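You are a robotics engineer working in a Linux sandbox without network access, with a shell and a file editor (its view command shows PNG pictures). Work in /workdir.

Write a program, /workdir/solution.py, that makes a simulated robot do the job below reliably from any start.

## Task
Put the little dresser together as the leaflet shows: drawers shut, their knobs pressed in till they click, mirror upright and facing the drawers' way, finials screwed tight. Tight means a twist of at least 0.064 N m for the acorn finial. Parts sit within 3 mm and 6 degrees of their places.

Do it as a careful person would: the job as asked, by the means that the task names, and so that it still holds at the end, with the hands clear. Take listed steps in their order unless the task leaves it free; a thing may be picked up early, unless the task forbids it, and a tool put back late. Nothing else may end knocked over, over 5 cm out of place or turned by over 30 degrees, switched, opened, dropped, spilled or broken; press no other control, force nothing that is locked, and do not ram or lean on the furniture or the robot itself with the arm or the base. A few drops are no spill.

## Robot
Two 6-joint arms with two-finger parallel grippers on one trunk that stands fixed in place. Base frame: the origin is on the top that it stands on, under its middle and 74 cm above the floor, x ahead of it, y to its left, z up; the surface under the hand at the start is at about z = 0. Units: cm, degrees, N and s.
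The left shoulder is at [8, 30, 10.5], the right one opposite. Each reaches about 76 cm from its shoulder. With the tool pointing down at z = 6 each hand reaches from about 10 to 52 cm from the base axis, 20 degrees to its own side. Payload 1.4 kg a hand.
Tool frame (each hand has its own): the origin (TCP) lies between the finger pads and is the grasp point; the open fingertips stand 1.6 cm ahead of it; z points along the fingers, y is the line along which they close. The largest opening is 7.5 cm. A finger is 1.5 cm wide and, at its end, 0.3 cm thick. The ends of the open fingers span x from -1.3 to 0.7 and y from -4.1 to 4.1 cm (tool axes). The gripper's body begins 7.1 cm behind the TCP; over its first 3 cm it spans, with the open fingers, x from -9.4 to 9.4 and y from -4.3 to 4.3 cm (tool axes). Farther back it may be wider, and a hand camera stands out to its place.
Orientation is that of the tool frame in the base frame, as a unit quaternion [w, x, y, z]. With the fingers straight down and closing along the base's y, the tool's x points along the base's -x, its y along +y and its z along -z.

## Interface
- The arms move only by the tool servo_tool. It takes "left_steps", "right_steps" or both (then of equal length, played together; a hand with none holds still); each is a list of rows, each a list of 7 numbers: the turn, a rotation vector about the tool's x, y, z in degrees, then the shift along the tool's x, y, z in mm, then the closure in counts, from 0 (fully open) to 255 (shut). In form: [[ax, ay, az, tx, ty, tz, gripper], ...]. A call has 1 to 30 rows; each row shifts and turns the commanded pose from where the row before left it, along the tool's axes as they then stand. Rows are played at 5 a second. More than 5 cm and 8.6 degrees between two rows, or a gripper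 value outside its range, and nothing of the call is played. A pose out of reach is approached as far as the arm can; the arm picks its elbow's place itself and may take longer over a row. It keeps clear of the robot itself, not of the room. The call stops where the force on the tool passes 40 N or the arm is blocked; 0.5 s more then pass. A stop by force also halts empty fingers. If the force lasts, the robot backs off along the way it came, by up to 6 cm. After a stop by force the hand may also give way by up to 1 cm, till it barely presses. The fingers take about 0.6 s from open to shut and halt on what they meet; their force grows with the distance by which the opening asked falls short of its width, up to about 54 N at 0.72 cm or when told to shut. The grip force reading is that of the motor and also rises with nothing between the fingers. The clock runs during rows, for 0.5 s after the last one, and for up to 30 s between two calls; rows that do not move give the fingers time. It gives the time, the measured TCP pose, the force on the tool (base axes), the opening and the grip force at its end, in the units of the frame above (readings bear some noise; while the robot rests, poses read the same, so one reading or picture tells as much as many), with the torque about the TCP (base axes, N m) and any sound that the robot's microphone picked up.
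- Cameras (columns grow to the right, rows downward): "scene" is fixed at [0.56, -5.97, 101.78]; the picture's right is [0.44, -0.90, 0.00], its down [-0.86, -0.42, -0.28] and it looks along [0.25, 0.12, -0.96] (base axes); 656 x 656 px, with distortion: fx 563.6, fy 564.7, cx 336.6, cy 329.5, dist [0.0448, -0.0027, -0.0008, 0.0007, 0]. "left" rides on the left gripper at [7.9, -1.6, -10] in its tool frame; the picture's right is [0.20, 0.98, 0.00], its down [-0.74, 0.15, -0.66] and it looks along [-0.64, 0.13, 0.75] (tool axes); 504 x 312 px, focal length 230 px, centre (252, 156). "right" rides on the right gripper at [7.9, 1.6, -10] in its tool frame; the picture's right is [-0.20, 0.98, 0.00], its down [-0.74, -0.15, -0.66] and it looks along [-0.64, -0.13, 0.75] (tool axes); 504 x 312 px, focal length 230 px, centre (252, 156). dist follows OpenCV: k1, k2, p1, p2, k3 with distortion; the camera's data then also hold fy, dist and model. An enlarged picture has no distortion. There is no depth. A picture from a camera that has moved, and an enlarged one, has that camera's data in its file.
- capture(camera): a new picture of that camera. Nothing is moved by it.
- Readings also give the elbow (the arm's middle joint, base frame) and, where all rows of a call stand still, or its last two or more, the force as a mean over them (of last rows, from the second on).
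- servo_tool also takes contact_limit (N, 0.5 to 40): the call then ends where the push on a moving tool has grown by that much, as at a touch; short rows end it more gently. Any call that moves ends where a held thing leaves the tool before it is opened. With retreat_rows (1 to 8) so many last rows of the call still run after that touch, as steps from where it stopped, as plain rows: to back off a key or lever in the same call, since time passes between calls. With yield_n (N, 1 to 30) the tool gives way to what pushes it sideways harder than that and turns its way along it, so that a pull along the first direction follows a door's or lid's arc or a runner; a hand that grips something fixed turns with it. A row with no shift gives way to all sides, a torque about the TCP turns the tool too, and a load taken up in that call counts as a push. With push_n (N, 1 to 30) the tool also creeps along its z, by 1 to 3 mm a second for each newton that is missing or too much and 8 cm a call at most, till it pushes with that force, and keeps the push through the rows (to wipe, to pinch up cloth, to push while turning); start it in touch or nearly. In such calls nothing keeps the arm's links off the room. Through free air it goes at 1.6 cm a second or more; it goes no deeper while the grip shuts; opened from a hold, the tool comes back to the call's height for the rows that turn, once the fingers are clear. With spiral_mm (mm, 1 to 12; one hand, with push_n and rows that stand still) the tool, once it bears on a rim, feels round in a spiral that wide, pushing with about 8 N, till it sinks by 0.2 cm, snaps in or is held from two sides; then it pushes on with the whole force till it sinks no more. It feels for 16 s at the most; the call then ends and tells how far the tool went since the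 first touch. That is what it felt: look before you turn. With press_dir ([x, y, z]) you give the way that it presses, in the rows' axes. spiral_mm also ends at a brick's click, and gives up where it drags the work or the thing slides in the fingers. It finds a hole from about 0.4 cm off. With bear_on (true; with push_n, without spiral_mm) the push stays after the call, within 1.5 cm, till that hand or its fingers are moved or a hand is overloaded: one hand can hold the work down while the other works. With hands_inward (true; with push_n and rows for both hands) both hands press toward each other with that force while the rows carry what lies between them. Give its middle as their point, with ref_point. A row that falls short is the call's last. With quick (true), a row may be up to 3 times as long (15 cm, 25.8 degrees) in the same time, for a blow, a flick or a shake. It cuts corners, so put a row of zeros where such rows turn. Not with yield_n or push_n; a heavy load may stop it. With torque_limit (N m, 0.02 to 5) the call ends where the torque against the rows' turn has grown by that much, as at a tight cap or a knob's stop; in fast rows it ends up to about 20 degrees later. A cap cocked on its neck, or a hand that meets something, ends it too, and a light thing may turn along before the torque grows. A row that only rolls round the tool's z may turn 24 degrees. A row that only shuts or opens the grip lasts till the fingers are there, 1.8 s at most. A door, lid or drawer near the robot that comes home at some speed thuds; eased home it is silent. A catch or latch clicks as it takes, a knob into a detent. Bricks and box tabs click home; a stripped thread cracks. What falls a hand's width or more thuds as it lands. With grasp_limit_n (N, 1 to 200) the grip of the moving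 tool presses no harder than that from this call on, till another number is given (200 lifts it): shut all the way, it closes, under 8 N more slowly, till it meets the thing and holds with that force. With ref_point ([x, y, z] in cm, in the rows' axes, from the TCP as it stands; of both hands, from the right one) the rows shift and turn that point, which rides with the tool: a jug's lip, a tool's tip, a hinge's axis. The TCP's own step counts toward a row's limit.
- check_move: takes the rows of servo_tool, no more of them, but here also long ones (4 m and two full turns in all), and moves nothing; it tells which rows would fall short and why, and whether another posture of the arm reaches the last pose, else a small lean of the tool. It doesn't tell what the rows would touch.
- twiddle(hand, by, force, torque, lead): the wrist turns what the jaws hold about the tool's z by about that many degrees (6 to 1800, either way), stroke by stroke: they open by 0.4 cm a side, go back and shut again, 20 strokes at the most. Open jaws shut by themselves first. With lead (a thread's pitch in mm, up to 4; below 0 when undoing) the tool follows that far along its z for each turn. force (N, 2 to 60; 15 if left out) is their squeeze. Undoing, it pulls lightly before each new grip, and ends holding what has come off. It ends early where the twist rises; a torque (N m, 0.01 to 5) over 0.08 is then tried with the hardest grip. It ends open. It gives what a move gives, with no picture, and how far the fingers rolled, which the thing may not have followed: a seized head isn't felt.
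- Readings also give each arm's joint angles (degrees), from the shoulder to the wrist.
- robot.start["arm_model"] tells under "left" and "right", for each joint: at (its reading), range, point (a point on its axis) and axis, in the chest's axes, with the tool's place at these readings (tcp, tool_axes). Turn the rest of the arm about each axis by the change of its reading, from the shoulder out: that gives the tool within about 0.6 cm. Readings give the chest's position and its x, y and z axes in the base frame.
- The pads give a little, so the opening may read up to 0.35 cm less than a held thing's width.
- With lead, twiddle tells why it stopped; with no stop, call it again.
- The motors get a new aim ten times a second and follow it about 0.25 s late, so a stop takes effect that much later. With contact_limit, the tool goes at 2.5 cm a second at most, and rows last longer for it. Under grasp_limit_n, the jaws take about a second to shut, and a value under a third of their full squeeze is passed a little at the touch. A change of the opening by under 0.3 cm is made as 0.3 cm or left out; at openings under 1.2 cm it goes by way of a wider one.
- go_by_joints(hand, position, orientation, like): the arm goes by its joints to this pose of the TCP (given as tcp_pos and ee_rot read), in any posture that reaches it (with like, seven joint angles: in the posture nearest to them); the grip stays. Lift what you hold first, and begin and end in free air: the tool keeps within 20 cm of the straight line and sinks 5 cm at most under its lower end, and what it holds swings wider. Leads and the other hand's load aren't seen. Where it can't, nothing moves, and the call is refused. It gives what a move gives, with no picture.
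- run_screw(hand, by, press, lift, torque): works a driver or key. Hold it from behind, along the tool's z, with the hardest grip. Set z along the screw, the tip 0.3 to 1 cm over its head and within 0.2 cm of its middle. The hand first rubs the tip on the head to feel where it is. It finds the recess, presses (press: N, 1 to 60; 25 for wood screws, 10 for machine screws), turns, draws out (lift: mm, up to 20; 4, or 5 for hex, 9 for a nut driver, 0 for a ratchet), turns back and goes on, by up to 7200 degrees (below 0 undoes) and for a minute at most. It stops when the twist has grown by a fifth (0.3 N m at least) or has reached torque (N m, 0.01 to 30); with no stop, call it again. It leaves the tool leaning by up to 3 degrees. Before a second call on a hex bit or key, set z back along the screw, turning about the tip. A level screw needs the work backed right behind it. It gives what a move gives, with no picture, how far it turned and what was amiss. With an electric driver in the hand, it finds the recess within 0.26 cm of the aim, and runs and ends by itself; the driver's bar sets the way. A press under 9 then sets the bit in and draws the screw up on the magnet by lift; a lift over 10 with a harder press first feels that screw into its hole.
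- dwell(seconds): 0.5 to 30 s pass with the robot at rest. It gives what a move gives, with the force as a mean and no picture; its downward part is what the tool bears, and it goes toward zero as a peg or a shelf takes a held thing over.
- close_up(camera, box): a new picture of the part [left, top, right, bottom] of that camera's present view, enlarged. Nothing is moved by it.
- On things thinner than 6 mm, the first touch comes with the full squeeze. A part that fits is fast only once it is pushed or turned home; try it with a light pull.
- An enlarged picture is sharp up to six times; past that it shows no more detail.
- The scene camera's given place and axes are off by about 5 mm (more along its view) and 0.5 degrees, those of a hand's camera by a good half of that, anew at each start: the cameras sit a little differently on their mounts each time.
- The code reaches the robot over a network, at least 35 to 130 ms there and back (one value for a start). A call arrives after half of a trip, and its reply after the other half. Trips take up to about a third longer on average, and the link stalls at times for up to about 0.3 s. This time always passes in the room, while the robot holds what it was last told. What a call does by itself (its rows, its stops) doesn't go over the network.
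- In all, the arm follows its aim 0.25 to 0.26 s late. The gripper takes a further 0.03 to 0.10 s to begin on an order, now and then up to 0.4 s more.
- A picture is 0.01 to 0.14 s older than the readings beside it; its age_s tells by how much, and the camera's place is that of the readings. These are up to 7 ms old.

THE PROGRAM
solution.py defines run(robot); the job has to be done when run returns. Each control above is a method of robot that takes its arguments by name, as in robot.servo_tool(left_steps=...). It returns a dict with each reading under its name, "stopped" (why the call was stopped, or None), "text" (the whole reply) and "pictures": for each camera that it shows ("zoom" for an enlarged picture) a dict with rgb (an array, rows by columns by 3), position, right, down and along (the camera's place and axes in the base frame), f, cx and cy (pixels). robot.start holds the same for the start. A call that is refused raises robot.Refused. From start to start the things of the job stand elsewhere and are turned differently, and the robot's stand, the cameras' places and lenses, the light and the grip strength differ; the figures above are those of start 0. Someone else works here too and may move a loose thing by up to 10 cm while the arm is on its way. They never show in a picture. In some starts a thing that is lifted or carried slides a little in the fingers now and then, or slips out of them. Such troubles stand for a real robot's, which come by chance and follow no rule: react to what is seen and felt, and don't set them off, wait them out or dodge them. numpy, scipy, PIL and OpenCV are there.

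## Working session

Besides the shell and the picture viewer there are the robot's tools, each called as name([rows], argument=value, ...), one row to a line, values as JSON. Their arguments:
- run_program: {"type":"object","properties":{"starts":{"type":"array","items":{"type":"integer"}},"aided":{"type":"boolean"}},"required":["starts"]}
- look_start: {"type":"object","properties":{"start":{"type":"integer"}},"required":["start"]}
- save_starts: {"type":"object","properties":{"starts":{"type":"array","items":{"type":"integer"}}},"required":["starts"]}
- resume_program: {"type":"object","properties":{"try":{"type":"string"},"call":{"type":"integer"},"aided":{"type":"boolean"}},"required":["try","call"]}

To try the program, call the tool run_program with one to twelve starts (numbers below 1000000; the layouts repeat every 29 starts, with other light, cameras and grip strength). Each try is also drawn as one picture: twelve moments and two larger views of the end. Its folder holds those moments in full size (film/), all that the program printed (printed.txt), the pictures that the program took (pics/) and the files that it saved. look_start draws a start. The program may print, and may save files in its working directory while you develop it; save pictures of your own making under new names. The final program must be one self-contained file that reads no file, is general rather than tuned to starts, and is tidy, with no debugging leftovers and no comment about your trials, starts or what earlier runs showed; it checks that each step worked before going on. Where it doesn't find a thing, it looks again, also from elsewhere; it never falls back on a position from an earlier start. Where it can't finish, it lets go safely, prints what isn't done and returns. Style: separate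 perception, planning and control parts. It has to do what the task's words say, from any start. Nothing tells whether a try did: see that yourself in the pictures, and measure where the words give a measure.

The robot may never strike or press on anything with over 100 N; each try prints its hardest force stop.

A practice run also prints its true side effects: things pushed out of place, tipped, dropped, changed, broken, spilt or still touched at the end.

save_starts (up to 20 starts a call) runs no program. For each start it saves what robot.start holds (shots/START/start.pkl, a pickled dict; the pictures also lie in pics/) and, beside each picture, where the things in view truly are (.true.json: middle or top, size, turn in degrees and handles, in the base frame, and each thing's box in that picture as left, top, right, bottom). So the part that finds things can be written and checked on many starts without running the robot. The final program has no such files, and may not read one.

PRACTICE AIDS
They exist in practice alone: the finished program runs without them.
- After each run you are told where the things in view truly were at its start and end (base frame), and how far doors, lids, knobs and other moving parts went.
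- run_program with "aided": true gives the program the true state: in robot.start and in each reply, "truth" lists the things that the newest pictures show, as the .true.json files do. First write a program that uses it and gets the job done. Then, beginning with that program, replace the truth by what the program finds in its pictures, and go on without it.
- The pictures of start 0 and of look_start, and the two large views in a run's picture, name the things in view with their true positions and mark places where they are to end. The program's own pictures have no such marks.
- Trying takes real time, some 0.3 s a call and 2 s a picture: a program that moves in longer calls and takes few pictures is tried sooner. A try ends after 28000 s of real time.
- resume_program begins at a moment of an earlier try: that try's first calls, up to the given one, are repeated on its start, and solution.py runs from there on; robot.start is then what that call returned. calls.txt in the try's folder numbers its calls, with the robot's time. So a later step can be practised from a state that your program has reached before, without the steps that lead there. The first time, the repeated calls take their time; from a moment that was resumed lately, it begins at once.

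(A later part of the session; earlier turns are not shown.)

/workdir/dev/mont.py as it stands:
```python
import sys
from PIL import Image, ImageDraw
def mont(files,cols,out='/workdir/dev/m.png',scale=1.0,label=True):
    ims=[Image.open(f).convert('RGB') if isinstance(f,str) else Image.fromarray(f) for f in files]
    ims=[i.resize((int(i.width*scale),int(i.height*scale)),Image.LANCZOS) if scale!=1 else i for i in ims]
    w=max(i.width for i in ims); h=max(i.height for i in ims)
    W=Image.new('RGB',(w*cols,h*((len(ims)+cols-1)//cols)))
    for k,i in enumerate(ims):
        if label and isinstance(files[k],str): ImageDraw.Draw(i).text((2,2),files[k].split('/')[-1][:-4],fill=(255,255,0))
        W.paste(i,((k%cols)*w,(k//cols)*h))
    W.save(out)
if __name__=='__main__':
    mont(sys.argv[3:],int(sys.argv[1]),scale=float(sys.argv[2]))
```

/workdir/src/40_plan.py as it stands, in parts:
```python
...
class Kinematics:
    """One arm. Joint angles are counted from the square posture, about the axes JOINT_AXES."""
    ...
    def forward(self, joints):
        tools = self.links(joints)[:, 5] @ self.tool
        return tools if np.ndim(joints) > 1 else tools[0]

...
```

```bash
cd /workdir; sed -n 270,340p src/50_control.py; cat dev/harness.py 2>/dev/null || ls dev; cat dev/build.py; cat dev/skip.py; cat dev/ed.py; cat dev/lg.sh; cat dev/mk.sh
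```

```text
        ways = np.clip((padded[2:] - padded[:-2]) / 0.02, -1, 1) * (moved > 0.1)
        ways[-1] = ways[max(len(ways) - 2, 0)]
        staying = np.clip(self.kinematics.solve(self.command), *(self.joints + self.leads.lead(way) for way in (-0.6, 0.6)))
        return np.where(moved > 0.1, aims + self.leads.lead(ways), staying), ways

    def follow(self, way, pace=1.0, free=True):
        """Goes along a list of postures. A move through free air also teaches the leads."""
        postures = paced(self.kinematics, np.vstack([self.posture, way]), pace)
        commands, ways = self.commands(postures)
        start, wanted, self.bent = self.joints, postures[-1] - self.posture, np.zeros(6)
        self.link.play({self: np.vstack([commands, commands[-1]])})
        if free and np.abs(self.push).max() > 3.5:
            self.aim_anew(self.kinematics.forward(self.joints + self.leads.lead(0)))
            raise Blocked(f'something holds the {self.side} arm back')
        if free:
            self.leads.unsettle(min(0.4, 0.1 + 0.01 * norm(self.joints - start)))
            steady = np.all(ways[-4:] * ways[-1] > 0.5, 0) & (np.abs(wanted) > 0.1)
            for joint in np.flatnonzero(steady):
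                self.leads.learn(joint, np.sign(ways[-1, joint]), commands[-1, joint] - self.joints[joint])

    def line(self, *tools):
        """Postures along straight lines through tool poses."""
        line = [self.pose]
        for tool in tools:
            cm, degrees = distance(line[-1], tool)
            line += [blend(line[-1], tool, share) for share in np.linspace(0, 1, int(max(cm, degrees / 4)) + 2)[1:]]
        way = self.kinematics.nearest(line[1:], self.offset)
        if not np.isfinite(way).all() or distance(self.kinematics.forward(way[-1]), tools[-1])[0] > 1.5:
            raise Trouble('a pose is out of reach')
        return way

    def glide(self, *tools, pace=0.25, free=True):
        self.follow(self.line(*tools), pace, free)

    def settle(self, tool, point=None, tolerance=0.08, tries=4):
        """Glides to a pose, and again while a point that rides with the tool (base frame, as it will lie) is off."""
        local = np.zeros(3) if point is None else apply(inverse(tool), point)
        for _ in range(tries):
            if norm(apply(self.pose, local) - apply(tool, local)) < tolerance and distance(self.pose, tool)[1] < 1.2:
                break
            self.glide(tool)

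    def pressing(self, tool, force, point, sway=0.0, rows=8):
        """Commands that go to a pose while the push at a point grows to a force. Sway circles it sideways."""
        shares = np.linspace(0, 1, rows + 1)[1:]
        across = unit(np.cross(force, (0.8, 0.1, 0.6)))
        angles, radii = np.arange(rows) * np.radians(55), sway * np.minimum(np.minimum(3 * shares, 6 * (1 - shares)), 1)
        circle = radii[:, None] * (np.outer(np.cos(angles), across) + np.outer(np.sin(angles), np.cross(unit(force), across)))
        tools = [pose(aside) @ blend(self.pose, tool, min(2 * share, 1)) for aside, share in zip(circle, shares)]
        before, self.bent = self.bent, self.bending(force, point)
        return self.commands(self.kinematics.nearest(tools, self.offset))[0] + before + np.outer(shares, self.bent - before)

    def press(self, *arguments, **options):
        commands = self.pressing(*arguments, **options)
        self.link.play({self: np.vstack([commands, commands[-1]])})

    def easing(self):
        """Commands that take the push off every joint."""
        now, slack, self.bent = self.kinematics.solve(self.command), self.joints + self.leads.lead(0), np.zeros(6)
        return np.linspace(now, slack, int(np.abs(slack - now).max() / 2.5) + 3)[1:]

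    def relax(self):
        self.link.play({self: self.easing()})

    def set_gap(self, gap, force=None):
        """Opens or shuts the fingers, pressing no harder than force."""
        self.closure = int(np.clip(round((1 - (gap + 0.04) / OPEN) * 255), 0, 255)) if gap > 0 else 255
        options = {} if force is None else {'grasp_limit_n': force}
        self.link.play({self: [self.kinematics.solve(self.command)] * 2}, **options)


# ---------------------------------------------------------------- development harness
import pickle, io, base64, time, traceback, zlib
np.set_printoptions(precision=2, suppress=True, linewidth=200)
KINDS = {k.name: k for k in (BOARD, CHEST, DRAWER, KNOB, RAIL, POST, MIRROR, FINIAL)}
DEV = dict(calls=0, pics=0, t=0.0, n=0, log=open('log.txt', 'w') if 'OFFLINE' not in globals() else None, cpu=time.process_time())
CLASSES = {c.__name__: c for c in list(globals().values()) if isinstance(c, type) and c.__module__ == Job.__module__}

def log(*a, show=False):
    s = '[%d %.0fs] ' % (DEV['calls'], DEV['t']) + ' '.join(str(x) for x in a)
    if DEV['log']: DEV['log'].write(s + '\n'); DEV['log'].flush()
    if show or DEV.get('verbose'): print(s)

def dumps(obj, job):
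    ids = {id(job.link.robot): ('robot',), id(job.bench.start): ('start',)}
    for n, k in KINDS.items(): ids[id(k)] = ('kind', n); ids[id(k.shape)] = ('shape', n)
    for n, c in CLASSES.items(): ids[id(c)] = ('class', n)
    for h in job.link.hands: ids[id(h.node.shape)] = ('fingers', h.gap)
    class P(pickle.Pickler):
        def persistent_id(self, o): return ids.get(id(o))
    f = io.BytesIO(); P(f).dump(obj); return f.getvalue()

def loads(data, robot, start):
    class U(pickle.Unpickler):
        def persistent_load(self, p):
            return {'robot': lambda: robot, 'start': lambda: start, 'kind': lambda: KINDS[p[1]], 'shape': lambda: KINDS[p[1]].shape,
                    'class': lambda: CLASSES[p[1]], 'fingers': lambda: finger_shape(p[1])}[p[0]]()
    return U(io.BytesIO(data)).load()

View.__getstate__ = lambda self: {k: v for k, v in self.__dict__.items() if k not in ('rgb', 'looks')}
def around(cls, name):
    def deco(f):
        old = getattr(cls, name); setattr(cls, name, lambda self, *a, **k: f(old, self, *a, **k))
    return deco

@around(View, '__init__')
def _(old, self, picture, *a, **k):
    old(self, picture, *a, **k); self.meta = {k: v for k, v in picture.items() if k != 'rgb'}

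@around(Link, 'call')
def _(old, self, name, **k):
    r = old(self, name, **k); DEV['calls'] += 1; DEV['t'] = r.get('t', DEV['t'])
    if name in ('capture', 'close_up'):
        DEV['pics'] += 1; key = k['camera'] if name == 'capture' else 'zoom'
        r['pictures'][key]['file'] = '%03d_%s' % (DEV['calls'], key)
        cv2.imwrite('p%s.png' % r['pictures'][key]['file'], np.ascontiguousarray(r['pictures'][key]['rgb'][..., ::-1]), [cv2.IMWRITE_PNG_COMPRESSION, 1])
    else:
        DEV['reply'] = r
        extra = [l for l in str(r.get('text', '')).split('\n') if not l.startswith(('left_', 'right_', 't:', 'chest '))]
        extra = [l for l in extra if l.strip() and 'joints allow a turn' not in l]
        if extra or r.get('stopped'): log('REPLY', extra, r.get('stopped'), [a for a in r if not a.startswith(('left', 'right', 'chest')) and a not in ('t', 'text', 'stopped', 'pictures')])
    if r.get('truth'): DEV['truth'] = r['truth']
    return r

@around(Bench, 'measure')
def _(old, self, views, subjects=()):
    job = DEV['job']
    if DEV['log'] and DEV.get('dump', True):
        DEV['n'] += 1; open('m%04d.pkl' % DEV['calls'], 'wb').write(dumps((job, views, list(subjects)), job))
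    before = [n.pose for n in list(subjects) + [h.node for h in self.link.hands]]; t = time.process_time()
    r = old(self, views, subjects); fit = self.last_fit
    log('  measure', len(views), ' '.join('%s ev %.2f/%d mv %.2f/%.1f' % (p.name, *fit.evidence(p), *distance(b, p.pose)) + ('' if p in r else ' ABSENT') for p, b in zip(subjects, before)),
        'hands', ' '.join('%.2f/%.1f' % distance(b, h.pose) for b, h in zip(before[-2:], self.link.hands)), 'cpu %.1f' % (time.process_time() - t))
    return r

@around(Hand, 'aims')
def _(old, self, postures):
    slack = self.kinematics.slack(np.atleast_2d(postures))
    if slack.min() < 2.5: log('  near limit', self.side, np.atleast_2d(postures)[slack.argmin()].round(1))
    return old(self, postures)

@around(Hand, 'aim_anew')
def _(old, self, command):
    b = self.push
    try: old(self, command)
    finally: log('  AIM ANEW', self.side, b, '->', self.push)

@around(Hand, 'glide')
def _(old, self, *tools, **k):
    q = self.posture; old(self, *tools, **k); goal = self.kinematics.solve(tools[-1])
    log('  glide', self.side, 'want', goal - q, 'left', goal - self.posture, 'err', tools[-1][:3, 3] - self.pose[:3, 3])

@around(Hand, 'press')
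def _(old, self, tool, force, point, *a, **k):
    local = apply(inverse(self.pose), point); old(self, tool, force, point, *a, **k)
    log('  press', self.side, force.round(1), a, 'moved', apply(self.pose, local) - point, 'turned', np.degrees(rotvec(self.pose @ inverse(tool))).round(1))

@around(Hand, 'set_gap')
def _(old, self, gap, force=None):
    old(self, gap, force); log('  gap', self.side, gap, force, '->', self.gap, DEV['reply'].get(self.side + '_grasp_force'))

@around(Worker, 'travel')
def _(old, self, hand, goal, *a, **k):
    t = time.process_time(); old(self, hand, goal, *a, **k)
    log(' travel', hand.side, 'to', hand.pose[:3, 3], 'q', goal.round(0), 'left', goal - hand.posture, 'cpu %.1f' % (time.process_time() - t))

@around(Worker, 'take')
def _(old, self, part, choice, *a, **k):
    tool = choice.start @ choice.grip.tool
    log('take', part.name, choice.hand.side, 'z', tool[:3, 2], 'x', tool[:3, 0], 'depth', apply(inverse(choice.grip.tool), choice.grip.point)[2].round(2), 'score %.2f' % choice.score)
    return old(self, part, choice, *a, **k)

@around(Worker, 'check')
def _(old, self, seat, *a, **k):
    try: return old(self, seat, *a, **k)
    finally: log(' check', seat.part.name, 'in %.2f tip %.2f' % (seat.depth - seat.short(), seat.depth - seat.short(seat.tip)), 'aside', seat.base.pose[:3, :3].T @ seat.aside(), 'turn', np.degrees(difference(seat.pose(), seat.part.pose)[3:]).round(1))

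def run(robot):
    if globals().get('RESUME'):
        job, first, DEV['t'], start = loads(zlib.decompress(base64.b64decode(RESUME)), robot, None)
        job.bench.start = {k: dict(v, rgb=np.zeros(v['shape'], np.uint8)) for k, v in start.items()}
        DEV['calls'] = RESUME_CALL
    else:
        job, first = Job(robot), 0
    DEV['job'] = job
    for h in job.link.hands: h.__dict__.setdefault('bent', np.zeros(6))
    start = {k: dict({a: b for a, b in v.items() if a != 'rgb'}, shape=v['rgb'].shape) for k, v in job.bench.start.items()}
    for k, v in job.bench.start.items(): v['file'] = '000_' + k
    wall = time.time()
    for index, (name, step) in list(enumerate(job.steps()))[first:]:
        if DEV['log']: open('state_%s_%d.pkl' % (name, DEV['calls']), 'wb').write(dumps((job, index, DEV['t'], start), job))
        log('==', name)
        try: job.attempt(name, step) if hasattr(job, 'attempt') else step()
        except Exception as e:
            log('FAILED', name, repr(e), show=True); log(traceback.format_exc(), show=not isinstance(e, Trouble)); break
        if name == globals().get('LAST'):
            if DEV['log']: open('state_end_%d.pkl' % DEV['calls'], 'wb').write(dumps((job, index + 1, DEV['t'], start), job))
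            break
    log('end pics', DEV['pics'], 'cpu %.0f' % (time.process_time() - DEV['cpu']), 'wall %.0f' % (time.time() - wall), show=True)
import sys,glob,base64,zlib,re
# usage: build.py final | [last=STEP] [resume=runs/X/state_name_call.pkl] [extra.py ...]
t=''.join(open(f).read() for f in sorted(glob.glob('/workdir/src/*.py')))
if 'final' not in sys.argv:
    t+=open('/workdir/dev/harness.py').read()
    for a in sys.argv[1:]:
        if a.startswith('last='): t+='\nLAST=%r\n'%a[5:]
        elif a.startswith('resume='):
            f=glob.glob(a[7:]+'*')[0]; c=int(re.findall(r'(\d+)\.pkl',f)[0]); print(f,'call',c)
            t+='\nRESUME=%r\nRESUME_CALL=%d\n'%(base64.b64encode(zlib.compress(open(f,'rb').read())).decode(),c)
        else: t+='\n'+open(a).read()
open('/workdir/solution.py','w').write(t.rstrip('\n')+'\n'); compile(t,'solution.py','exec')
_steps=Job.steps
def steps(self):
    def wrap_(name,step):
        def f():
            if name.startswith(('drawer','knob')): return
            step()
        return f
    return [(n,wrap_(n,s)) for n,s in _steps(self)]
Job.steps=steps
def sub(f,a,b,n=1):
    f='/workdir/src/'+[x for x in __import__('os').listdir('/workdir/src') if x.startswith(f)][0] if len(f)==2 else f
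    t=open(f).read(); assert t.count(a)>=1,(f,a); open(f,'w').write(t.replace(a,b) if n==0 else t.replace(a,b,n))
def cut(f,a,b,new):
    f='/workdir/src/'+[x for x in __import__('os').listdir('/workdir/src') if x.startswith(f)][0] if len(f)==2 else f
    t=open(f).read(); i=t.index(a); j=t.index(b,i) if b else len(t); open(f,'w').write(t[:i]+new+t[j:])
#!/bin/bash
# lg.sh RUN FROMCALL TOCALL [grep -v pattern]
awk -v a=$2 -v b=$3 '/^\[/{n=substr($1,2)+0; if(n>=a&&n<=b)print}' /workdir/runs/$1/log.txt | grep -v "${4:-zzzz}" | sed 's/  */ /g; s/\[ /[/g; s/ \]/]/g' | cut -c1-${5:-190}
#!/bin/bash
# mk.sh "extras" starts...
x=$1; shift; a=(); b=(); i=0; for s in "$@"; do if ((i++%2)); then b+=($s); else a+=($s); fi; done
cd /workdir/dev; (python3 mock.py $x ${a[@]} > /tmp/a.txt 2>&1 & python3 mock.py $x ${b[@]} > /tmp/b.txt 2>&1; wait)
cat /tmp/a.txt /tmp/b.txt | sed 's/\[[0-9]* [0-9]*s\] TIGHT [a-z]* \(0.[0-3]\|-0.[0-2]\) .*//' | tr -d '\n' | sed 's/wall [0-9]*/\n/g; s/  */ /g; s/\[ /[/g; s/ \]/]/g' | tr -d "'" | cut -c1-${W:-700}
```

```bash
cd /workdir; grep -n "^class \|^def \|    def " src/10_geom.py src/30_vision.py src/40_plan.py | cut -c1-170; sed -n '/^class Fit/,/^class ColourMap/p' src/30_vision.py
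```

```text
src/10_geom.py:9:def unit(v):
src/10_geom.py:14:def norm(v):
src/10_geom.py:18:def wrap(angle):
src/10_geom.py:22:def rotation(vector):
src/10_geom.py:27:def rotvec(matrix):
src/10_geom.py:32:def pose(position=(0, 0, 0), axes=None):
src/10_geom.py:40:def shift(x=0.0, y=0.0, z=0.0):
src/10_geom.py:44:def turn(axis, degrees):
src/10_geom.py:48:def turn_about(point, axis, degrees):
src/10_geom.py:52:def flat(x, y, z, yaw):
src/10_geom.py:56:def inverse(frame):
src/10_geom.py:60:def apply(frame, points):
src/10_geom.py:64:def yaw_of(frame):
src/10_geom.py:68:def angle_between(a, b):
src/10_geom.py:72:def difference(a, b):
src/10_geom.py:78:def displaced(frame, step):
src/10_geom.py:82:def distance(a, b):
src/10_geom.py:88:def blend(a, b, share):
src/10_geom.py:95:class Solid:
src/10_geom.py:98:    def __init__(self, ring_a, ring_b, material, smooth=False):
src/10_geom.py:115:def prism(outline, axis, start, end, material):
src/10_geom.py:120:def box(xs, ys, zs, material):
src/10_geom.py:124:def walls(outer_x, outer_y, inner_x, inner_y, zs, material):
src/10_geom.py:130:def lathe(profile, material, frame=np.eye(4), sides=16, smooth=False):
src/10_geom.py:139:def span(half, middle=0.0):
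src/10_geom.py:143:class Shape:
src/10_geom.py:146:    def __init__(self, solids):
src/10_geom.py:160:    def cast(self, origin, rays):
src/30_vision.py:16:def twist_matrix(frame):
src/30_vision.py:24:class Node:
src/30_vision.py:27:    def __init__(self, name, local=np.eye(4), shape=None, parent=None):
src/30_vision.py:32:    def pose(self):
src/30_vision.py:35:    def chain(self):
src/30_vision.py:38:    def place(self, frame):
src/30_vision.py:41:    def doubt(self, cm, degrees, about=None):
src/30_vision.py:48:def camera_pose(picture):
src/30_vision.py:53:class View:
src/30_vision.py:58:    def __init__(self, picture, camera, screens=np.zeros((0, 4))):
src/30_vision.py:71:    def project(self, points):
src/30_vision.py:76:    def rays(self, pixels):
src/30_vision.py:80:    def inside(self, pixels, border=0):
src/30_vision.py:83:    def sample(self, pixels):
src/30_vision.py:87:    def likeness(self):
src/30_vision.py:97:def cast(nodes, eye, rays):
src/30_vision.py:110:def screened(spheres, eye, rays):
src/30_vision.py:118:class Outline:
src/30_vision.py:121:    def __init__(self, view, node, scene, spacing=4.0, most=300):
src/30_vision.py:147:    def _keep(self, chosen, most):
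src/30_vision.py:152:    def _telling(self, scene, eye):
src/30_vision.py:175:    def in_picture(self):
src/30_vision.py:182:    def strengths(self, reach):
src/30_vision.py:196:    def peaks(self, reach):
src/30_vision.py:205:    def search(self, reach):
src/30_vision.py:209:    def misfit(self, width):
src/30_vision.py:217:    def jacobian(self, free):
src/30_vision.py:234:class Fit:
src/30_vision.py:239:    def __init__(self, free, scene):
src/30_vision.py:246:    def undo(self):
src/30_vision.py:250:    def cov_of(self, node):
src/30_vision.py:254:    def _outlines(self, pairs, most):
src/30_vision.py:258:    def _step(self, step):
src/30_vision.py:262:    def hunt(self, pairs, nodes=None):
src/30_vision.py:292:    def refine(self, pairs, widths=(3.0, 1.8)):
src/30_vision.py:310:    def evidence(self, node=None):
src/30_vision.py:317:class ColourMap:
src/30_vision.py:322:    def __init__(self, view, scene):
src/30_vision.py:330:    def vote(self, points, materials):
src/30_vision.py:339:    def samples(self, shape, frame, count):
src/30_vision.py:358:    def match(self, shape, colour, frame, shifts, count):
src/30_vision.py:367:def likely_poses(maps, shape, colour, attitudes, spots, count=12, most=4):
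src/40_plan.py:15:def tool_at(position, heading, tilt=0.0):
src/40_plan.py:20:class Kinematics:
src/40_plan.py:23:    def __init__(self, model, chest):
src/40_plan.py:36:    def from_readings(self, angles):
src/40_plan.py:39:    def links(self, joints):
src/40_plan.py:52:    def forward(self, joints):
src/40_plan.py:56:    def jacobian(self, joints):
src/40_plan.py:63:    def solve(self, tools):
src/40_plan.py:84:    def nearest(self, tools, offset=0.0):
src/40_plan.py:95:    def slack(self, joints):
src/40_plan.py:101:def beads(start, end, count, radius):
src/40_plan.py:105:def finger_beads(gap):
src/40_plan.py:116:def gripper_beads(gap, camera_y):
src/40_plan.py:125:def moved_beads(frames, spheres):
src/40_plan.py:133:def bead_gaps(a, b):
src/40_plan.py:140:def box_gaps(spheres, obstacles, horizon=2.5):
src/40_plan.py:155:class Body:
src/40_plan.py:158:    def __init__(self, kinematics, camera_y):
src/40_plan.py:166:    def spheres(self, joints, gap):
src/40_plan.py:174:class Room:
src/40_plan.py:179:    def __init__(self, body, obstacles, others, gap, load, touchable, offset, guarded):
src/40_plan.py:183:    def clearance(self, joints):
src/40_plan.py:204:    def roughly(self, joints):
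src/40_plan.py:210:    def between(self, a, b, step=1.2):
src/40_plan.py:215:    def passable(self, a, b, margin):
src/40_plan.py:219:    def path(self, start, goal, margin):
src/40_plan.py:230:    def _line(self, joints, shifts):
src/40_plan.py:236:    def way_out(self, joints, margin, least=0.0, sideways=True):
src/40_plan.py:256:    def retreat(self, joints, least):
src/40_plan.py:261:    def _search(self, start, goal, margin):
src/40_plan.py:290:    def _shortened(self, way, margin):
src/40_plan.py:298:def paced(kinematics, way, pace):
class Fit:
    """Moves free nodes so that the edges of parts lie on the pictures' edges.

    Each node's covariance holds it near the pose that it had when the fit was set up."""

    def __init__(self, free, scene):
        self.free, self.scene = list(free), scene
        self.priors = [node.local.copy() for node in free]
        self.cov = block_diag(*[node.cov + 1e-9 * np.eye(6) for node in free])
        self.held = np.linalg.inv(self.cov)
        self.outlines = []

    def undo(self):
        for node, prior in zip(self.free, self.priors):
            node.local = prior.copy()

    def cov_of(self, node):
        start = 6 * self.free.index(node)
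        return self.cov[start:start + 6, start:start + 6]

    def _outlines(self, pairs, most):
        outlines = (Outline(view, node, self.scene, most=most if node in self.free else most // 2) for view, node in pairs)
        return [outline for outline in outlines if len(outline.points) > 5]

    def _step(self, step):
        for index, node in enumerate(self.free):
            node.local = displaced(node.local, step[6 * index:6 * index + 6])

    def hunt(self, pairs, nodes=None):
        """Tries many poses of some free nodes, as far off as their doubt allows, and goes to the best."""
        nodes = nodes or self.free
        random, reach = np.random.default_rng(0), 50
        root = np.linalg.cholesky(np.linalg.inv(self.held))
        root = root[:, np.repeat([node in nodes for node in self.free], 6)]
        for scale in (1.0, 0.35):
            outlines = self._outlines(pairs, 160)
            if not outlines:
                return
            motion = np.vstack([outline.jacobian(self.free) for outline in outlines]) @ root
            _, sizes, axes = np.linalg.svd(motion / np.sqrt(len(motion)), full_matrices=False)
            if sizes[0] * scale < 1.2:
                return
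            sizes, axes = sizes[sizes > 0.4], axes[sizes > 0.4]
            motion = (motion @ axes.T).astype(np.float32)
            trust = np.vstack([outline.peaks(reach)[1] for outline in outlines]).astype(np.float32)
            tries = np.vstack([np.zeros(len(sizes)), random.normal(0, 1.2 * scale, (2000, len(sizes)))])
            for blur in np.geomspace(np.clip(sizes[0] * scale / 5, 1, 4), 0.8, 7):
                table = cv2.GaussianBlur(trust, (25, 1), blur) * blur * 2.5
                table = np.pad(np.minimum(table, 1), ((0, 0), (1, 1)))
                places = np.clip(np.rint(tries.astype(np.float32) @ motion.T).astype(int) + reach + 1, 0, 2 * reach + 2)
                scores = table[np.arange(len(table)), places].mean(1) - 0.003 * np.sum(tries ** 2, 1)
                best = tries[np.argsort(-scores)[:25]]
                noise = random.normal(size=(600, len(sizes))) * np.minimum(0.6 * scale, 1.2 * blur / sizes)
                tries = np.vstack([best, np.tile(best, (24, 1)) + noise])
            self._step(root @ axes.T @ best[0])
            if np.abs(motion @ best[0]).mean() < 3:
                return

    def refine(self, pairs, widths=(3.0, 1.8)):
        """Least squares on the nearest edges."""
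        for widest in widths:
            self.outlines = self._outlines(pairs, 320)
            for outline in self.outlines:
                outline.search(10)
            for width in np.geomspace(widest, 1.0, 5):
                information = self.held.copy()
                pull = -self.held @ np.concatenate([difference(p, node.local) for p, node in zip(self.priors, self.free)])
                for outline in self.outlines:
                    gaps, weights = outline.misfit(width)
                    jacobian = outline.jacobian(self.free)
                    weighted = jacobian.T * weights / (2.0 * outline.grain) ** 2
                    information += weighted @ jacobian
                    pull += weighted @ gaps
                self._step(np.linalg.solve(information, pull))
        self.cov = np.linalg.inv(information)

    def evidence(self, node=None):
        """The share of a part's outline that was found in the pictures, and the number of points on it."""
        weights = [outline.misfit(2.0)[1] for outline in self.outlines if node in (None, outline.node)]
        weights = np.concatenate(weights + [np.zeros(0)])
        return float(weights.sum() / max(len(weights), 1)), len(weights)


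class ColourMap:
```

```bash
cd /workdir; dev/lg.sh 028_start0 40 290 'measure\|glide\|gap\|travel' 170 | head -120
```

```text
[42 76s] check rail in -2.00 tip -1.99 aside [-0.12 0.28 0.] turn [-0.2 0. 0.5]
[47 83s] check rail in -0.54 tip -0.12 aside [-0.28 0.28 0.] turn [10.9 3.3 0.4]
[52 87s] check rail in -0.67 tip -0.26 aside [-0.35 0.13 -0.] turn [11. 3.2 -0.1]
[57 92s] check rail in -0.74 tip -0.36 aside [-0.18 -0.02 0.] turn [10.8 3. 0.2]
[59 96s] press right [-0.3 -0.3 -0.3] () moved [-0.13 -0.14 -0.32] turned [-0. -0.2 0.4]
[60 99s] press right [-0.3 -0.3 -1.5] (0.0, 10) moved [-0.47 -0.15 0.3] turned [0. -0.6 0.1]
[61 102s] press right [-0.3 -0.3 -1.5] (0.2, 10) moved [0.02 -0.04 -0.03] turned [0.2 -0.3 -0.1]
[63 102s] check rail in -0.44 tip -0.02 aside [0.09 -0.55 0.] turn [8.1 3.5 0.3]
[69 108s] check rail in -0.81 tip -0.38 aside [-0.16 0.26 0.] turn [11. 3.4 -0.2]
[71 112s] press right [-0.3 -0.3 -0.3] () moved [-0.19 -0.12 -0.15] turned [0.2 -0.2 -0.1]
[72 115s] press right [-0.3 -0.3 -1.5] (0.0, 10) moved [-0.63 -0.24 0.15] turned [-0.3 -0.4 0.3]
[73 118s] press right [-0.3 -0.3 -1.5] (0.2, 10) moved [0.08 0.11 0.07] turned [0. -0.2 0.2]
[75 118s] check rail in -0.40 tip -0.02 aside [0.08 -0.67 0.] turn [7.9 3.1 0.5]
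[80 122s] check rail in -0.69 tip -0.30 aside [-0.08 0.34 0.] turn [10.9 3. 0.]
[85 126s] check rail in -0.89 tip -0.46 aside [-0.14 0.17 0.] turn [11.1 3.3 -0.5]
[87 131s] press right [-0.3 -0.3 -0.3] () moved [-0.26 -0.26 -0.21] turned [0.3 -0.3 0.1]
[88 134s] press right [-0.3 -0.3 -1.5] (0.0, 10) moved [-0.61 -0.23 0.19] turned [-0.2 -0.5 0.5]
[89 137s] press right [-0.3 -0.3 -1.5] (0.2, 10) moved [0.01 0.1 -0.] turned [-0.1 -0.3 0.5]
[91 137s] check rail in -0.39 tip -0.02 aside [0.04 -0.77 0.] turn [8.1 3.1 0.8]
[97 142s] check rail in -1.22 tip -0.77 aside [-0.2 0.66 0.] turn [11.5 3.6 0.3]
[102 147s] check rail in -0.97 tip -0.54 aside [-0.34 -0.12 0.] turn [10.9 3.3 -0.4]
[107 151s] check rail in -1.05 tip -0.62 aside [-0.35 -0.03 0.] turn [11.3 3.4 0.2]
[109 156s] press right [-0.3 -0.3 -0.3] () moved [-0.04 -0.13 -0.39] turned [0.2 -0.3 0.4]
[110 158s] press right [-0.3 -0.3 -1.5] (0.0, 10) moved [-0.07 -0.26 0.19] turned [0.1 -1.3 -0.]
[111 161s] press right [-0.3 -0.3 -1.5] (0.2, 10) moved [-0.1 0.09 -0.37] turned [-0.1 -0.7 0.2]
[113 161s] check rail in 0.16 tip 0.54 aside [0.03 -0.01 -0.] turn [8.5 3.1 0.4]
[114 165s] press right [-0.3 -0.3 -2.] (0, 12) moved [0.04 -0.09 -0.27] turned [-0.1 -1.1 0.1]
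[115 168s] press right [-0. -0. -2.] (0.1, 12) moved [0.01 -0.07 -0.17] turned [-0.6 -0.6 0.]
[117 168s] check rail in 0.59 tip 0.53 aside [0.04 -0.03 -0.] turn [0.7 -0.6 0.1]
[120 174s] press right [-0. -0. -3.] (0.15, 10) moved [-0.01 0.05 -0.12] turned [-0.1 -0.5 0.1]
[122 174s] check rail in 0.85 tip 0.83 aside [-0.03 -0.01 -0.] turn [0.5 -0.2 -0.]
[128 180s] check rail in 0.85 tip 0.87 aside [-0.02 -0.01 -0.] turn [0.1 0.1 0.1]
[128 180s] == post0
[128 180s] take post right z [-0. 0.71 -0.71] x [0. -0.71 -0.71] depth 0.3 score 6.74
[142 202s] check post in -2.62 tip -2.60 aside [0.13 0.16 0.] turn [0.1 0.9 0.2]
[148 213s] check post in 0.00 tip 0.14 aside [0.05 0.12 0.] turn [6.9 6.4 0.1]
[153 217s] check post in -0.60 tip -0.45 aside [-0.21 0.28 0.] turn [7.3 6.9 -0.1]
[155 222s] press right [-0.3 -0.3 -0.3] () moved [-0.03 -0. -0.09] turned [0.6 -0.7 -0.2]
[156 225s] press right [-0.3 -0.3 -1.5] (0.0, 10) moved [-0.75 -0.37 0.21] turned [0.4 -0.7 0.]
[157 228s] press right [-0.3 -0.3 -1.5] (0.2, 10) moved [-0.25 0.07 -0.04] turned [0.2 -0.3 0.2]
[159 228s] check post in -0.12 tip 0.02 aside [0.14 -0.58 0.] turn [5.3 7.2 0.1]
[165 233s] check post in -0.96 tip -0.81 aside [-0.27 0.31 0.] turn [7.4 7.4 0.1]
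[170 237s] check post in -0.55 tip -0.40 aside [-0.13 0.25 0.] turn [7.1 7.2 -0.]
[172 241s] press right [-0.3 -0.3 -0.3] () moved [-0.11 -0.05 -0.24] turned [0.4 -0.3 0.2]
[173 244s] press right [-0.3 -0.3 -1.5] (0.0, 10) moved [0.15 -0.18 0.02] turned [0.3 -1.4 -0.]
[174 247s] press right [-0.3 -0.3 -1.5] (0.2, 10) moved [-0.23 0.11 -0.02] turned [0.1 -1. 0.1]
[176 247s] check post in 0.00 tip 0.14 aside [-0.19 -0.04 0.] turn [5.8 7. 0.2]
[182 252s] check post in -0.21 tip -0.06 aside [-0.39 0.34 0.] turn [7.1 7.1 0.3]
[187 256s] check post in -0.31 tip -0.17 aside [-0.19 0.09 0.] turn [6.6 6.7 0.]
[189 261s] press right [-0.3 -0.3 -0.3] () moved [-0.16 -0.14 -0.08] turned [0.2 -0.1 -0.]
[190 264s] press right [-0.3 -0.3 -1.5] (0.0, 10) moved [-0.84 -0.43 0.12] turned [-0.2 -0. 0.3]
[191 267s] press right [-0.3 -0.3 -1.5] (0.2, 10) moved [-0. 0.16 0.1] turned [0.1 0.2 0.2]
[193 267s] check post in -0.08 tip 0.04 aside [0.12 -0.88 0.] turn [4.6 7.1 0.1]
[199 272s] check post in -0.87 tip -0.72 aside [-0.12 0.34 0.] turn [7.4 7.3 -0.1]
[204 276s] check post in -0.43 tip -0.28 aside [-0.14 0.22 0.] turn [7. 7. -0.]
[206 281s] press right [-0.3 -0.3 -0.3] () moved [-0.07 0.03 -0.3] turned [-0. -0.1 -0.1]
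[208 281s] check post in 0.58 tip 0.72 aside [-0.07 0.16 0.] turn [7. 6.9 -0.1]
[209 284s] press right [-0.3 -0.3 -2.] (0, 12) moved [-0.05 -0.09 -0.18] turned [-0.3 -0.5 -0.1]
[211 284s] check post in 0.81 tip 0.81 aside [0.03 -0.01 0.] turn [0.5 -0.5 0.1]
[214 292s] press right [-0. 0. -3.] (0.15, 10) moved [-0.25 0.12 -0.12] turned [-0.3 -0.5 -0.1]
[216 292s] check post in 1.96 tip 1.96 aside [-0.04 -0. -0.] turn [0.6 -0.2 0.1]
[222 298s] check post in 1.97 tip 1.97 aside [-0.01 -0. 0.] turn [-0.1 -0.3 0.2]
[222 298s] == post1
[222 298s] take post right z [-0. 0.64 -0.77] x [0. -0.77 -0.64] depth 0.3 score 6.75
[223 300s] near limit right [-9.8 -44.8 36.2 -2. 40.4 100.1]
[225 305s] near limit right [-2.1 -31. 31.2 -1.2 39. 87.1]
[227 309s] near limit right [-1.3 -31.9 33.6 -4.1 39.2 85.8]
[231 316s] near limit right [4.6 -33.2 30.4 -3.6 39.9 79.8]
[237 324s] check post in -1.04 tip -1.06 aside [0.69 0.24 0.] turn [0.9 0.3 -0.5]
[242 332s] check post in -0.54 tip -0.39 aside [-0.46 0.09 0.] turn [-7.4 -7.5 0.6]
[247 336s] check post in -0.69 tip -0.54 aside [-0.25 0.35 0.] turn [-7.4 -7.2 0.4]
[252 340s] check post in -0.48 tip -0.33 aside [-0.15 0.26 0.] turn [-6.9 -6.9 -0.4]
[254 345s] press right [-0.3 -0.3 -0.3] () moved [-0.12 -0.27 -0.17] turned [-0. -0.4 0.]
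[255 348s] press right [-0.3 -0.3 -1.5] (0.0, 10) moved [0.02 -0.01 -0.24] turned [-0.2 -0.8 0.1]
[257 348s] check post in 0.28 tip 0.41 aside [-0.02 0.02 0.] turn [-5.7 -7. 0.2]
[258 352s] press right [-0.3 -0.3 -2.] (0, 12) moved [-0.25 -0.04 -0.22] turned [0.6 -0.2 0.5]
[259 355s] press right [-0. 0. -2.] (0.1, 12) moved [-0.03 -0.13 -0.49] turned [-0. 0.8 -0.]
[261 355s] check post in 0.97 tip 0.96 aside [0. -0.04 0.] turn [0.7 -0. 0.5]
[264 362s] press right [-0. 0. -3.] (0.15, 10) moved [-0. -0.05 -0.01] turned [0.2 0.2 0.]
[266 362s] check post in 1.97 tip 1.97 aside [0.02 0.01 -0.] turn [0.2 0.2 -0.]
[272 368s] check post in 1.98 tip 1.97 aside [0. 0. -0.] turn [0.4 -0. -0.2]
[272 368s] == mirror
[272 368s] take mirror right z [-0.01 0.77 -0.64] x [-0. -0.64 -0.77] depth 0.3 score 6.46
[281 382s] near limit left [0.5 -17.2 -13.8 -3.4 -1.4 -3.4]
[290 407s] check mirror in -0.31 tip -0.45 aside [0.46 -2.79 -0.] turn [-0.4 -1. -0.3]
[290 407s] FAILED mirror Trouble('the mirror or its seat is not where it was')
[290 407s] Traceback (most recent call last):
[290 407s] end pics 106 cpu 27 wall 887
```

```bash
cd /workdir; sed -n '/^def tool_at/,/^def paced/p' src/40_plan.py | sed -n '1,10p;48,125p;140,205p'; cat dev/mock.py
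```

```text
def tool_at(position, heading, tilt=0.0):
    """Tool pose with the fingers down, then raised by tilt toward heading. The camera is on the other side."""
    return pose(position) @ turn(EZ, heading) @ turn(EY, -tilt) @ DOWN


class Kinematics:
    """One arm. Joint angles are counted from the square posture, about the axes JOINT_AXES."""

    def __init__(self, model, chest):
        at, points, axes = (np.array(model[key], float)[JOINTS] for key in ('at', 'point', 'axis'))

    def solve(self, tools):
        """The posture for each tool pose, whatever the joint limits; NaN where it is too far."""
        base, shoulder, elbow, pitch, wrist = self.points[:5]
        motion = np.asarray(tools) @ inverse(self.tool)
        centre = motion[..., :3, :3] @ wrist + motion[..., :3, 3] - base
        azimuth = np.arctan2(centre[..., 1], centre[..., 0])
        cos, sin = np.cos(azimuth)[..., None], np.sin(azimuth)[..., None]
        row_x = cos * motion[..., 0, :3] + sin * motion[..., 1, :3]
        row_y = cos * motion[..., 1, :3] - sin * motion[..., 0, :3]
        slope = np.arctan2(row_x[..., 2], motion[..., 2, 2])
        drop = pitch[2] - wrist[2]
        out = np.hypot(centre[..., 0], centre[..., 1]) + drop * np.sin(slope) - (shoulder - base)[0]
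        up = centre[..., 2] + drop * np.cos(slope) - (shoulder - base)[2]
        upper, fore = norm(elbow - shoulder), norm(pitch - elbow)
        bend = (out ** 2 + up ** 2 - upper ** 2 - fore ** 2) / (2 * upper * fore)
        bend = np.arccos(np.where(np.abs(bend) < 1, bend, np.nan))
        lean = np.arctan2(out, up) - np.arctan2(fore * np.sin(bend), upper + fore * np.cos(bend))
        bend = bend - np.arctan2((pitch - elbow)[0], (pitch - elbow)[2])
        return wrap(np.degrees(np.stack([azimuth, lean, bend, slope - lean - bend, -np.arcsin(np.clip(row_y[..., 2], -1, 1)),
                                         np.arctan2(row_y[..., 0], row_y[..., 1])], -1)))

    def nearest(self, tools, offset=0.0):
        """Postures within the joint limits for some tool poses. Where need be, the tool leans to keep its place."""
        tools = np.array(tools)
        for _ in range(4):
            wanted = self.solve(tools)
            joints = np.clip(wanted, self.limits[:, 0] + offset + 1.5, self.limits[:, 1] + offset - 1.5)
            if not (np.abs(joints - wanted) > 0.1).any():
                break
            tools[:, :3, :3] = self.forward(joints)[:, :3, :3]
        return joints

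    def slack(self, joints):
        """Degrees left to the nearest joint limit; below zero if the posture is impossible."""
        room = np.minimum(joints - self.limits[:, 0], self.limits[:, 1] - joints).min(-1)
        return np.where(np.isnan(room), -99.0, room)


def beads(start, end, count, radius):
    return np.c_[np.linspace(start, end, count), np.full(count, radius)]


def finger_beads(gap):
    """Spheres that fill both fingers, in the tool's frame."""
    rows = []
    for z, back, count, thick in ((1.45, -0.7, 4, 0.32), (0.9, -1.25, 4, 0.42), (0.3, -1.85, 5, 0.52), (-0.4, -2.5, 5, 0.64),
                                  (-1.2, -3.2, 5, 0.85), (-2.1, -4.1, 5, 1.2), (-3.2, -5.3, 5, 1.7), (-4.7, -8.2, 6, 2.3)):
        for side in (-1, 1):
            y = side * (gap + thick) / 2
            rows.append(beads((0.65 - thick / 2, y, z), (back + thick / 3, y, z), count, thick / 2))
    return np.vstack(rows)


def gripper_beads(gap, camera_y):
    """Spheres that fill the gripper's body and its camera, in the tool's frame."""
    width = max(3.1, gap / 2 + 1.4)
    return np.vstack([beads((-0.5, y, -6.6), (-8.3, y, -6.6), 5, 1.45) for y in np.linspace(-width, width, 5)]
                     + [beads((-4.4, 0, -10), (-4.4, 0, -13), 2, 3.6), beads((-8.4, 0, -9.5), (-8.4, 0, -9.5), 1, 2.2),
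                        beads((0, 0.3 * camera_y, -11.5), (6.5, camera_y, -11.2), 5, 1.1),
                        beads((8.7, 1.1 * camera_y, -10.9), (8.7, 1.1 * camera_y, -10.9), 1, 2.1)])


def moved_beads(frames, spheres):
    """Spheres (m by 4) carried by frames (n by 4 by 4), as n by m by 4."""
    result = np.empty((len(frames), len(spheres), 4))
    result[..., :3] = spheres[:, :3] @ frames[:, :3, :3].transpose(0, 2, 1) + frames[:, None, :3, 3]
    result[..., 3] = spheres[:, 3]
    return result


def bead_gaps(a, b):
    """Least gap between two sets of spheres, for each of n postures."""
    squares = np.sum(a[..., :3] ** 2, -1)[..., :, None] + np.sum(b[..., :3] ** 2, -1)[..., None, :]
    apart = np.sqrt(np.maximum(squares - 2 * a[..., :3] @ np.swapaxes(b[..., :3], -1, -2), 0))
    return ((apart - b[..., None, :, 3]).min(-1) - a[..., 3]).min(-1)



class Body:
    """The room that one arm takes up."""

    def __init__(self, kinematics, camera_y):
        self.kinematics, self.camera_y = kinematics, camera_y
        base, shoulder, elbow, pitch, wrist = kinematics.points[:5]
        self.parts = [(0, np.vstack([beads(base - 3 * EZ, base, 2, 4.3), beads(shoulder, shoulder, 1, 4.8)])),
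                      (1, beads(shoulder + 5 * EZ, elbow - 4 * EZ, 6, 3.7)),
                      (2, np.vstack([beads(elbow, elbow + (3, 0, 5), 2, 5.2), beads(elbow + (8, 0, 6), pitch, 6, 3.8)])),
                      (3, np.vstack([beads(wrist + 4.5 * EX, wrist + 7.3 * EX, 2, 3.8), beads(wrist, pitch + (4, 0, -2), 2, 3.8)]))]

    def spheres(self, joints, gap):
        """Spheres of the arm, of the gripper's body and of the fingers, and the tool's poses."""
        links = self.kinematics.links(joints)
        tools = links[:, 5] @ self.kinematics.tool
        arm = np.concatenate([moved_beads(links[:, link], spheres) for link, spheres in self.parts], 1)
        return arm, moved_beads(tools, gripper_beads(gap, self.camera_y)), moved_beads(tools, finger_beads(gap)), tools


class Room:
    """What one arm has to keep clear of, for a given opening and load.

    The robot guards itself by its readings, which lie an offset from the truth; guarded are the spheres that it sees."""

    def __init__(self, body, obstacles, others, gap, load, touchable, offset, guarded):
        self.body, self.obstacles, self.others, self.gap, self.load = body, obstacles, others, gap, load
        self.touchable, self.offset, self.guarded = touchable, offset, guarded

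    def clearance(self, joints):
        """Least gap for each posture. The arm and the gripper's body are asked for more than fingers and load."""
        joints = np.atleast_2d(joints)
        slack = self.body.kinematics.slack(joints - self.offset)
        result = np.minimum(slack, -1.0)
        valid = slack >= 0
        if valid.any():
            arm, gripper, fingers, tools = self.body.spheres(joints[valid], self.gap)
            if self.load is not None:
                fingers = np.concatenate([fingers, moved_beads(tools, self.load)], 1)
            hand, bulk = np.concatenate([gripper, fingers[:, ::3]], 1), np.concatenate([arm[:, 3:], gripper], 1)
            result[valid] = np.min([box_gaps(bulk, self.obstacles + self.touchable) - 0.3, box_gaps(fingers, self.obstacles),
                                    bead_gaps(hand, arm[:, :9]) + 0.3,
                                    bead_gaps(np.concatenate([arm, hand], 1), self.others) - 0.3], 0)
            valid &= result > 0
        if valid.any():
            read = np.concatenate(self.body.spheres(joints[valid] - self.offset, self.gap)[:2], 1)
            gaps = np.minimum(bead_gaps(read, self.guarded) - 0.5, box_gaps(read, [(np.eye(4), MAST)]))
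            result[valid] = np.minimum(result[valid], 1.0 + 1.5 * gaps)
        return result

    def roughly(self, joints):
        """A quick upper limit to the clearance, from the far corners of the gripper alone."""
        corners = np.array([(0, 0, 1.3, 0.3), (8.7, self.body.camera_y, -10.9, 2.0), (-8.3, 0, -6.6, 1.4), (-4.4, 0, -19, 3.5)])
        spheres = moved_beads(self.body.kinematics.forward(joints), corners)
        return np.minimum(box_gaps(spheres, self.obstacles), bead_gaps(spheres, self.others[::2]))

    def between(self, a, b, step=1.2):
        """Postures on the straight way through joint space, about a step (cm) apart."""
        count = int(np.abs(b - a) @ [0.8, 0.8, 0.6, 0.5, 0.35, 0.2] / step / 1.4) + 2
        return np.linspace(a, b, count)

    def passable(self, a, b, margin):
        postures = self.between(a, b)
        return all(len(part) == 0 or self.clearance(part).min() >= margin for part in (postures[3::6], postures))

    def path(self, start, goal, margin):
from lib import *
# belief is truth: checks planning only
class Mock:
    class Refused(Exception): pass
    def __init__(s,st): s.start=pickle.load(open(f'/workdir/shots/{st}/start.pkl','rb')); s.t=0
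    def servo_tool(s,**k):
        r={'stopped':None}; job=DEV['job']; n=0
        for h in job.link.hands:
            rows=k.get(h.side+'_steps')
            if rows:
                n=len(rows); assert n<=30
                for row in rows:
                    assert norm(row[:3])<=8.6 and norm(row[3:6])<=50,row
                    s.cmd[h]=displaced(s.cmd[h],np.r_[np.array(row[3:6])/10,np.radians(row[:3])])
                q=h.kinematics.solve(s.cmd[h]); a=np.zeros(7); a[JOINTS]=q*h.kinematics.signs+SQUARE
                r[h.side+'_joint angles']=a; g=7.5*(1-rows[-1][6]/255)
                r[h.side+'_finger_gap']=max(g,s.width.get(h,0)-0.1)
                if g>s.width.get(h,0)+0.3 and h.gap<g-0.3: s.width[h]=0
        s.t+=n*0.2+0.6; r['t']=s.t; r.update(left_force=0,right_force=0,text=''); r['heard']='snap'; return r
Hand.bending=lambda self,*a: np.zeros(6)
Leads.lead=lambda self,w: 0*self.values[:,1]*w
Worker.look=lambda self,hands,subjects,*a,**k: DEV.__setitem__('pics',DEV['pics']+len(hands)) or True
_take=Worker.take
def take(self,part,choice,*a,**k):
    R=self.link.robot; sg=Hand.set_gap
    def set_gap(h,gap,force=None):
        if gap==0: R.width[h]=choice.grip.width
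        sg(h,gap,force)
    Hand.set_gap=set_gap
    try: return _take(self,part,choice,*a,**k)
    finally: Hand.set_gap=sg
Worker.take=take
_follow=Hand.follow
def follow(self,way,pace=1.0,free=True):
    P=DEV['job'].planner; room=P.room(self); B=P.bench
    room.obstacles=room.obstacles[:2]; g=room.clearance(paced(self.kinematics,np.vstack([self.posture,way]),1.0))
    if g.min()<0.4:
        import inspect; log('TIGHT',self.side,g.min().round(1),[f.function for f in inspect.stack()[1:9] if f.function not in ('_','<lambda>','glide','run','<module>')],show=True)
    return _follow(self,way,pace,free)
Hand.follow=follow
def survey(self):
    B=self.bench; T=things(DEV['st']); R=self.link.robot
    R.cmd={h:h.command.copy() for h in self.link.hands}; R.width={}
    B.board.lay(truepose([t for t in T if 'board' in t['name']][0])); B.chest.lay(truepose([t for t in T if 'chest' in t['name']][0]))
    for part,(_,home,cm,dg) in zip(B.kit,KIT): part.ride(B.board,B.board.pose@home,(cm,dg))
    for f,t in zip(B.finials,[t for t in T if 'finial' in t['name']]): f.lay(truepose(t)); f.lay(B.resting(f))
Job.survey=survey
if __name__=='__main__':
    DEV['verbose']='-v' in sys.argv
    for a in sys.argv[1:]:
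        if a.endswith('.py'): exec(open(a).read())
    for st in [int(a) for a in sys.argv[1:] if a.isdigit()] or range(20):
        DEV.update(st=st,calls=0,pics=0,t=0,cpu=time.process_time()); print(st,end=' '); run(Mock(st))
```

```bash
cd /workdir/dev; cat lib.py; cat > t1.py <<'E'
from lib import *
st=pickle.load(open('/workdir/shots/0/start.pkl','rb'))
K=Kinematics(st['arm_model']['right'],np.array(st['chest position']))
print(K.limits)
r=np.random.default_rng(0)
q=r.uniform(K.limits[:,0],K.limits[:,1],(1500000,6)); q[:,0]=0; q[:,4]*=r.random(len(q))**2
T=np.concatenate([K.forward(x) for x in np.array_split(q,30)])
p=T[:,:3,3]; tilt=np.degrees(np.arccos(-T[:,2,2])); rad=p[:,0]-K.points[0][0]
for z in (10,14,24):
  print(z,[(R,round(tilt[(abs(p[:,2]-z)<0.7)&(abs(rad-R)<2)].min(initial=999))) for R in range(-50,66,5)])
E
python3 t1.py
```

```text
import sys,pickle,json,time,os,glob
sys.path.insert(0,'/workdir/dev')
for _f in sorted(glob.glob('/workdir/src/*.py')): exec(compile(open(_f).read(),_f,'exec'))
OFFLINE=True
exec(compile(open('/workdir/dev/harness.py').read(),'/workdir/dev/harness.py','exec'))
from mont import mont
np.set_printoptions(precision=2,suppress=True,linewidth=200)
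def campose(p):
    R=Rotation.from_matrix(np.c_[p['right'],p['down'],p['along']]).as_matrix(); return pose(p['position'],R)
def draw(view,nodes,scene,up=1,im=None):
    im=cv2.resize(view.rgb,None,fx=up,fy=up,interpolation=cv2.INTER_CUBIC) if im is None else im
    for n in nodes:
        o=Outline(view,n,scene,spacing=6/up,most=3000)
        if len(o.points)==0: continue
        for u in o.in_picture()[0]:
            x,y=np.round((u+0.5)*up-0.5).astype(int); im[y,x]=(255,255,0) if im[y,x].mean()<150 else (255,0,0)
    return im
MAKE={'little teal chest':'chest','little drawer':'drawer','scalloped rail':'rail','mirror post':'post','arched mirror':'mirror','brass drawer knob':'knob','acorn finial':'finial','dresser project board':'board'}
def truepose(t):
    k=MAKE[t['name']]; c=np.array(t['centre'],float); F=flat(*c,t['yaw'])
    if k=='board': return F@shift(z=-1.4)
    if k=='chest': return F@shift(z=-4.3)
    if k=='drawer': return F@turn(EX,-1.8)@shift(y=-4.3)
    if k=='rail': return F@shift(z=-1.75)
    if k=='post': return F@shift(-0.5,0,-7.75)
    if k=='mirror': return F@shift(z=-7.2)
    if k=='knob': return F@turn(EX,-90)@shift(z=0.7)
    if k=='finial': return F@turn(EX,t['tilt'])@shift(z=-1.7)
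def things(start):
    out=[]
    for c in ('scene','left','right'):
        for t in json.load(open(f'/workdir/shots/{start}/pics/000_{c}.true.json'))['things']:
            if t['name'] in MAKE and not any(t['centre']==o['centre'] and t['name']==o['name'] for o in out): out.append(t)
    return out
def why(room,q):
    arm,gr,fi,tools=room.body.spheres(np.atleast_2d(q),room.gap)
    for nm,s in (('arm',arm[:,3:]),('gripper',gr),('fingers',fi)):
        g=[round(float(box_gaps(s,[o])[0]),1) for o in room.obstacles]; print(nm,g,'other',bead_gaps(s,room.others).round(1),'self',bead_gaps(s,arm[:,:9]).round(1))
from PIL import Image
def load_measure(run,call):
    run=run if '/' in run else '/workdir/runs/'+run
    job,views,subjects=loads(open(f'{run}/m{call:04d}.pkl','rb').read(),None,None); DEV['job']=job
    for v in views:
        m=dict(v.meta); m['rgb']=np.array(Image.open(f"{run}/pics/{m['file']}.png" if m['file'].startswith('000') else f"{run}/p{m['file']}.png").convert('RGB')); size=v.size
        View.__init__(v,m,v.camera,v.screens); v.meta=m
    return job,views,subjects
[[-148.  173.]
 [ -88.  118.]
 [ -88.   85.]
 [-178.   -2.]
 [ -88.   88.]
 [-118.  118.]]
10 [(-50, 999), (-45, 999), (-40, 999), (-35, 999), (-30, 999), (-25, 999), (-20, 98), (-15, 67), (-10, 62), (-5, 56), (0, 26), (5, 1), (10, 1), (15, 0), (20, 1), (25, 0), (30, 0), (35, 0), (40, 0), (45, 0), (50, 4), (55, 14), (60, 19), (65, 32)]
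14 [(-50, 999), (-45, 999), (-40, 999), (-35, 999), (-30, 999), (-25, 999), (-20, 108), (-15, 83), (-10, 83), (-5, 80), (0, 52), (5, 13), (10, 1), (15, 1), (20, 0), (25, 0), (30, 0), (35, 1), (40, 1), (45, 5), (50, 10), (55, 16), (60, 25), (65, 34)]
24 [(-50, 86), (-45, 108), (-40, 999), (-35, 999), (-30, 999), (-25, 999), (-20, 999), (-15, 999), (-10, 143), (-5, 75), (0, 66), (5, 44), (10, 31), (15, 25), (20, 17), (25, 13), (30, 16), (35, 14), (40, 16), (45, 18), (50, 24), (55, 30), (60, 37), (65, 48)]
```

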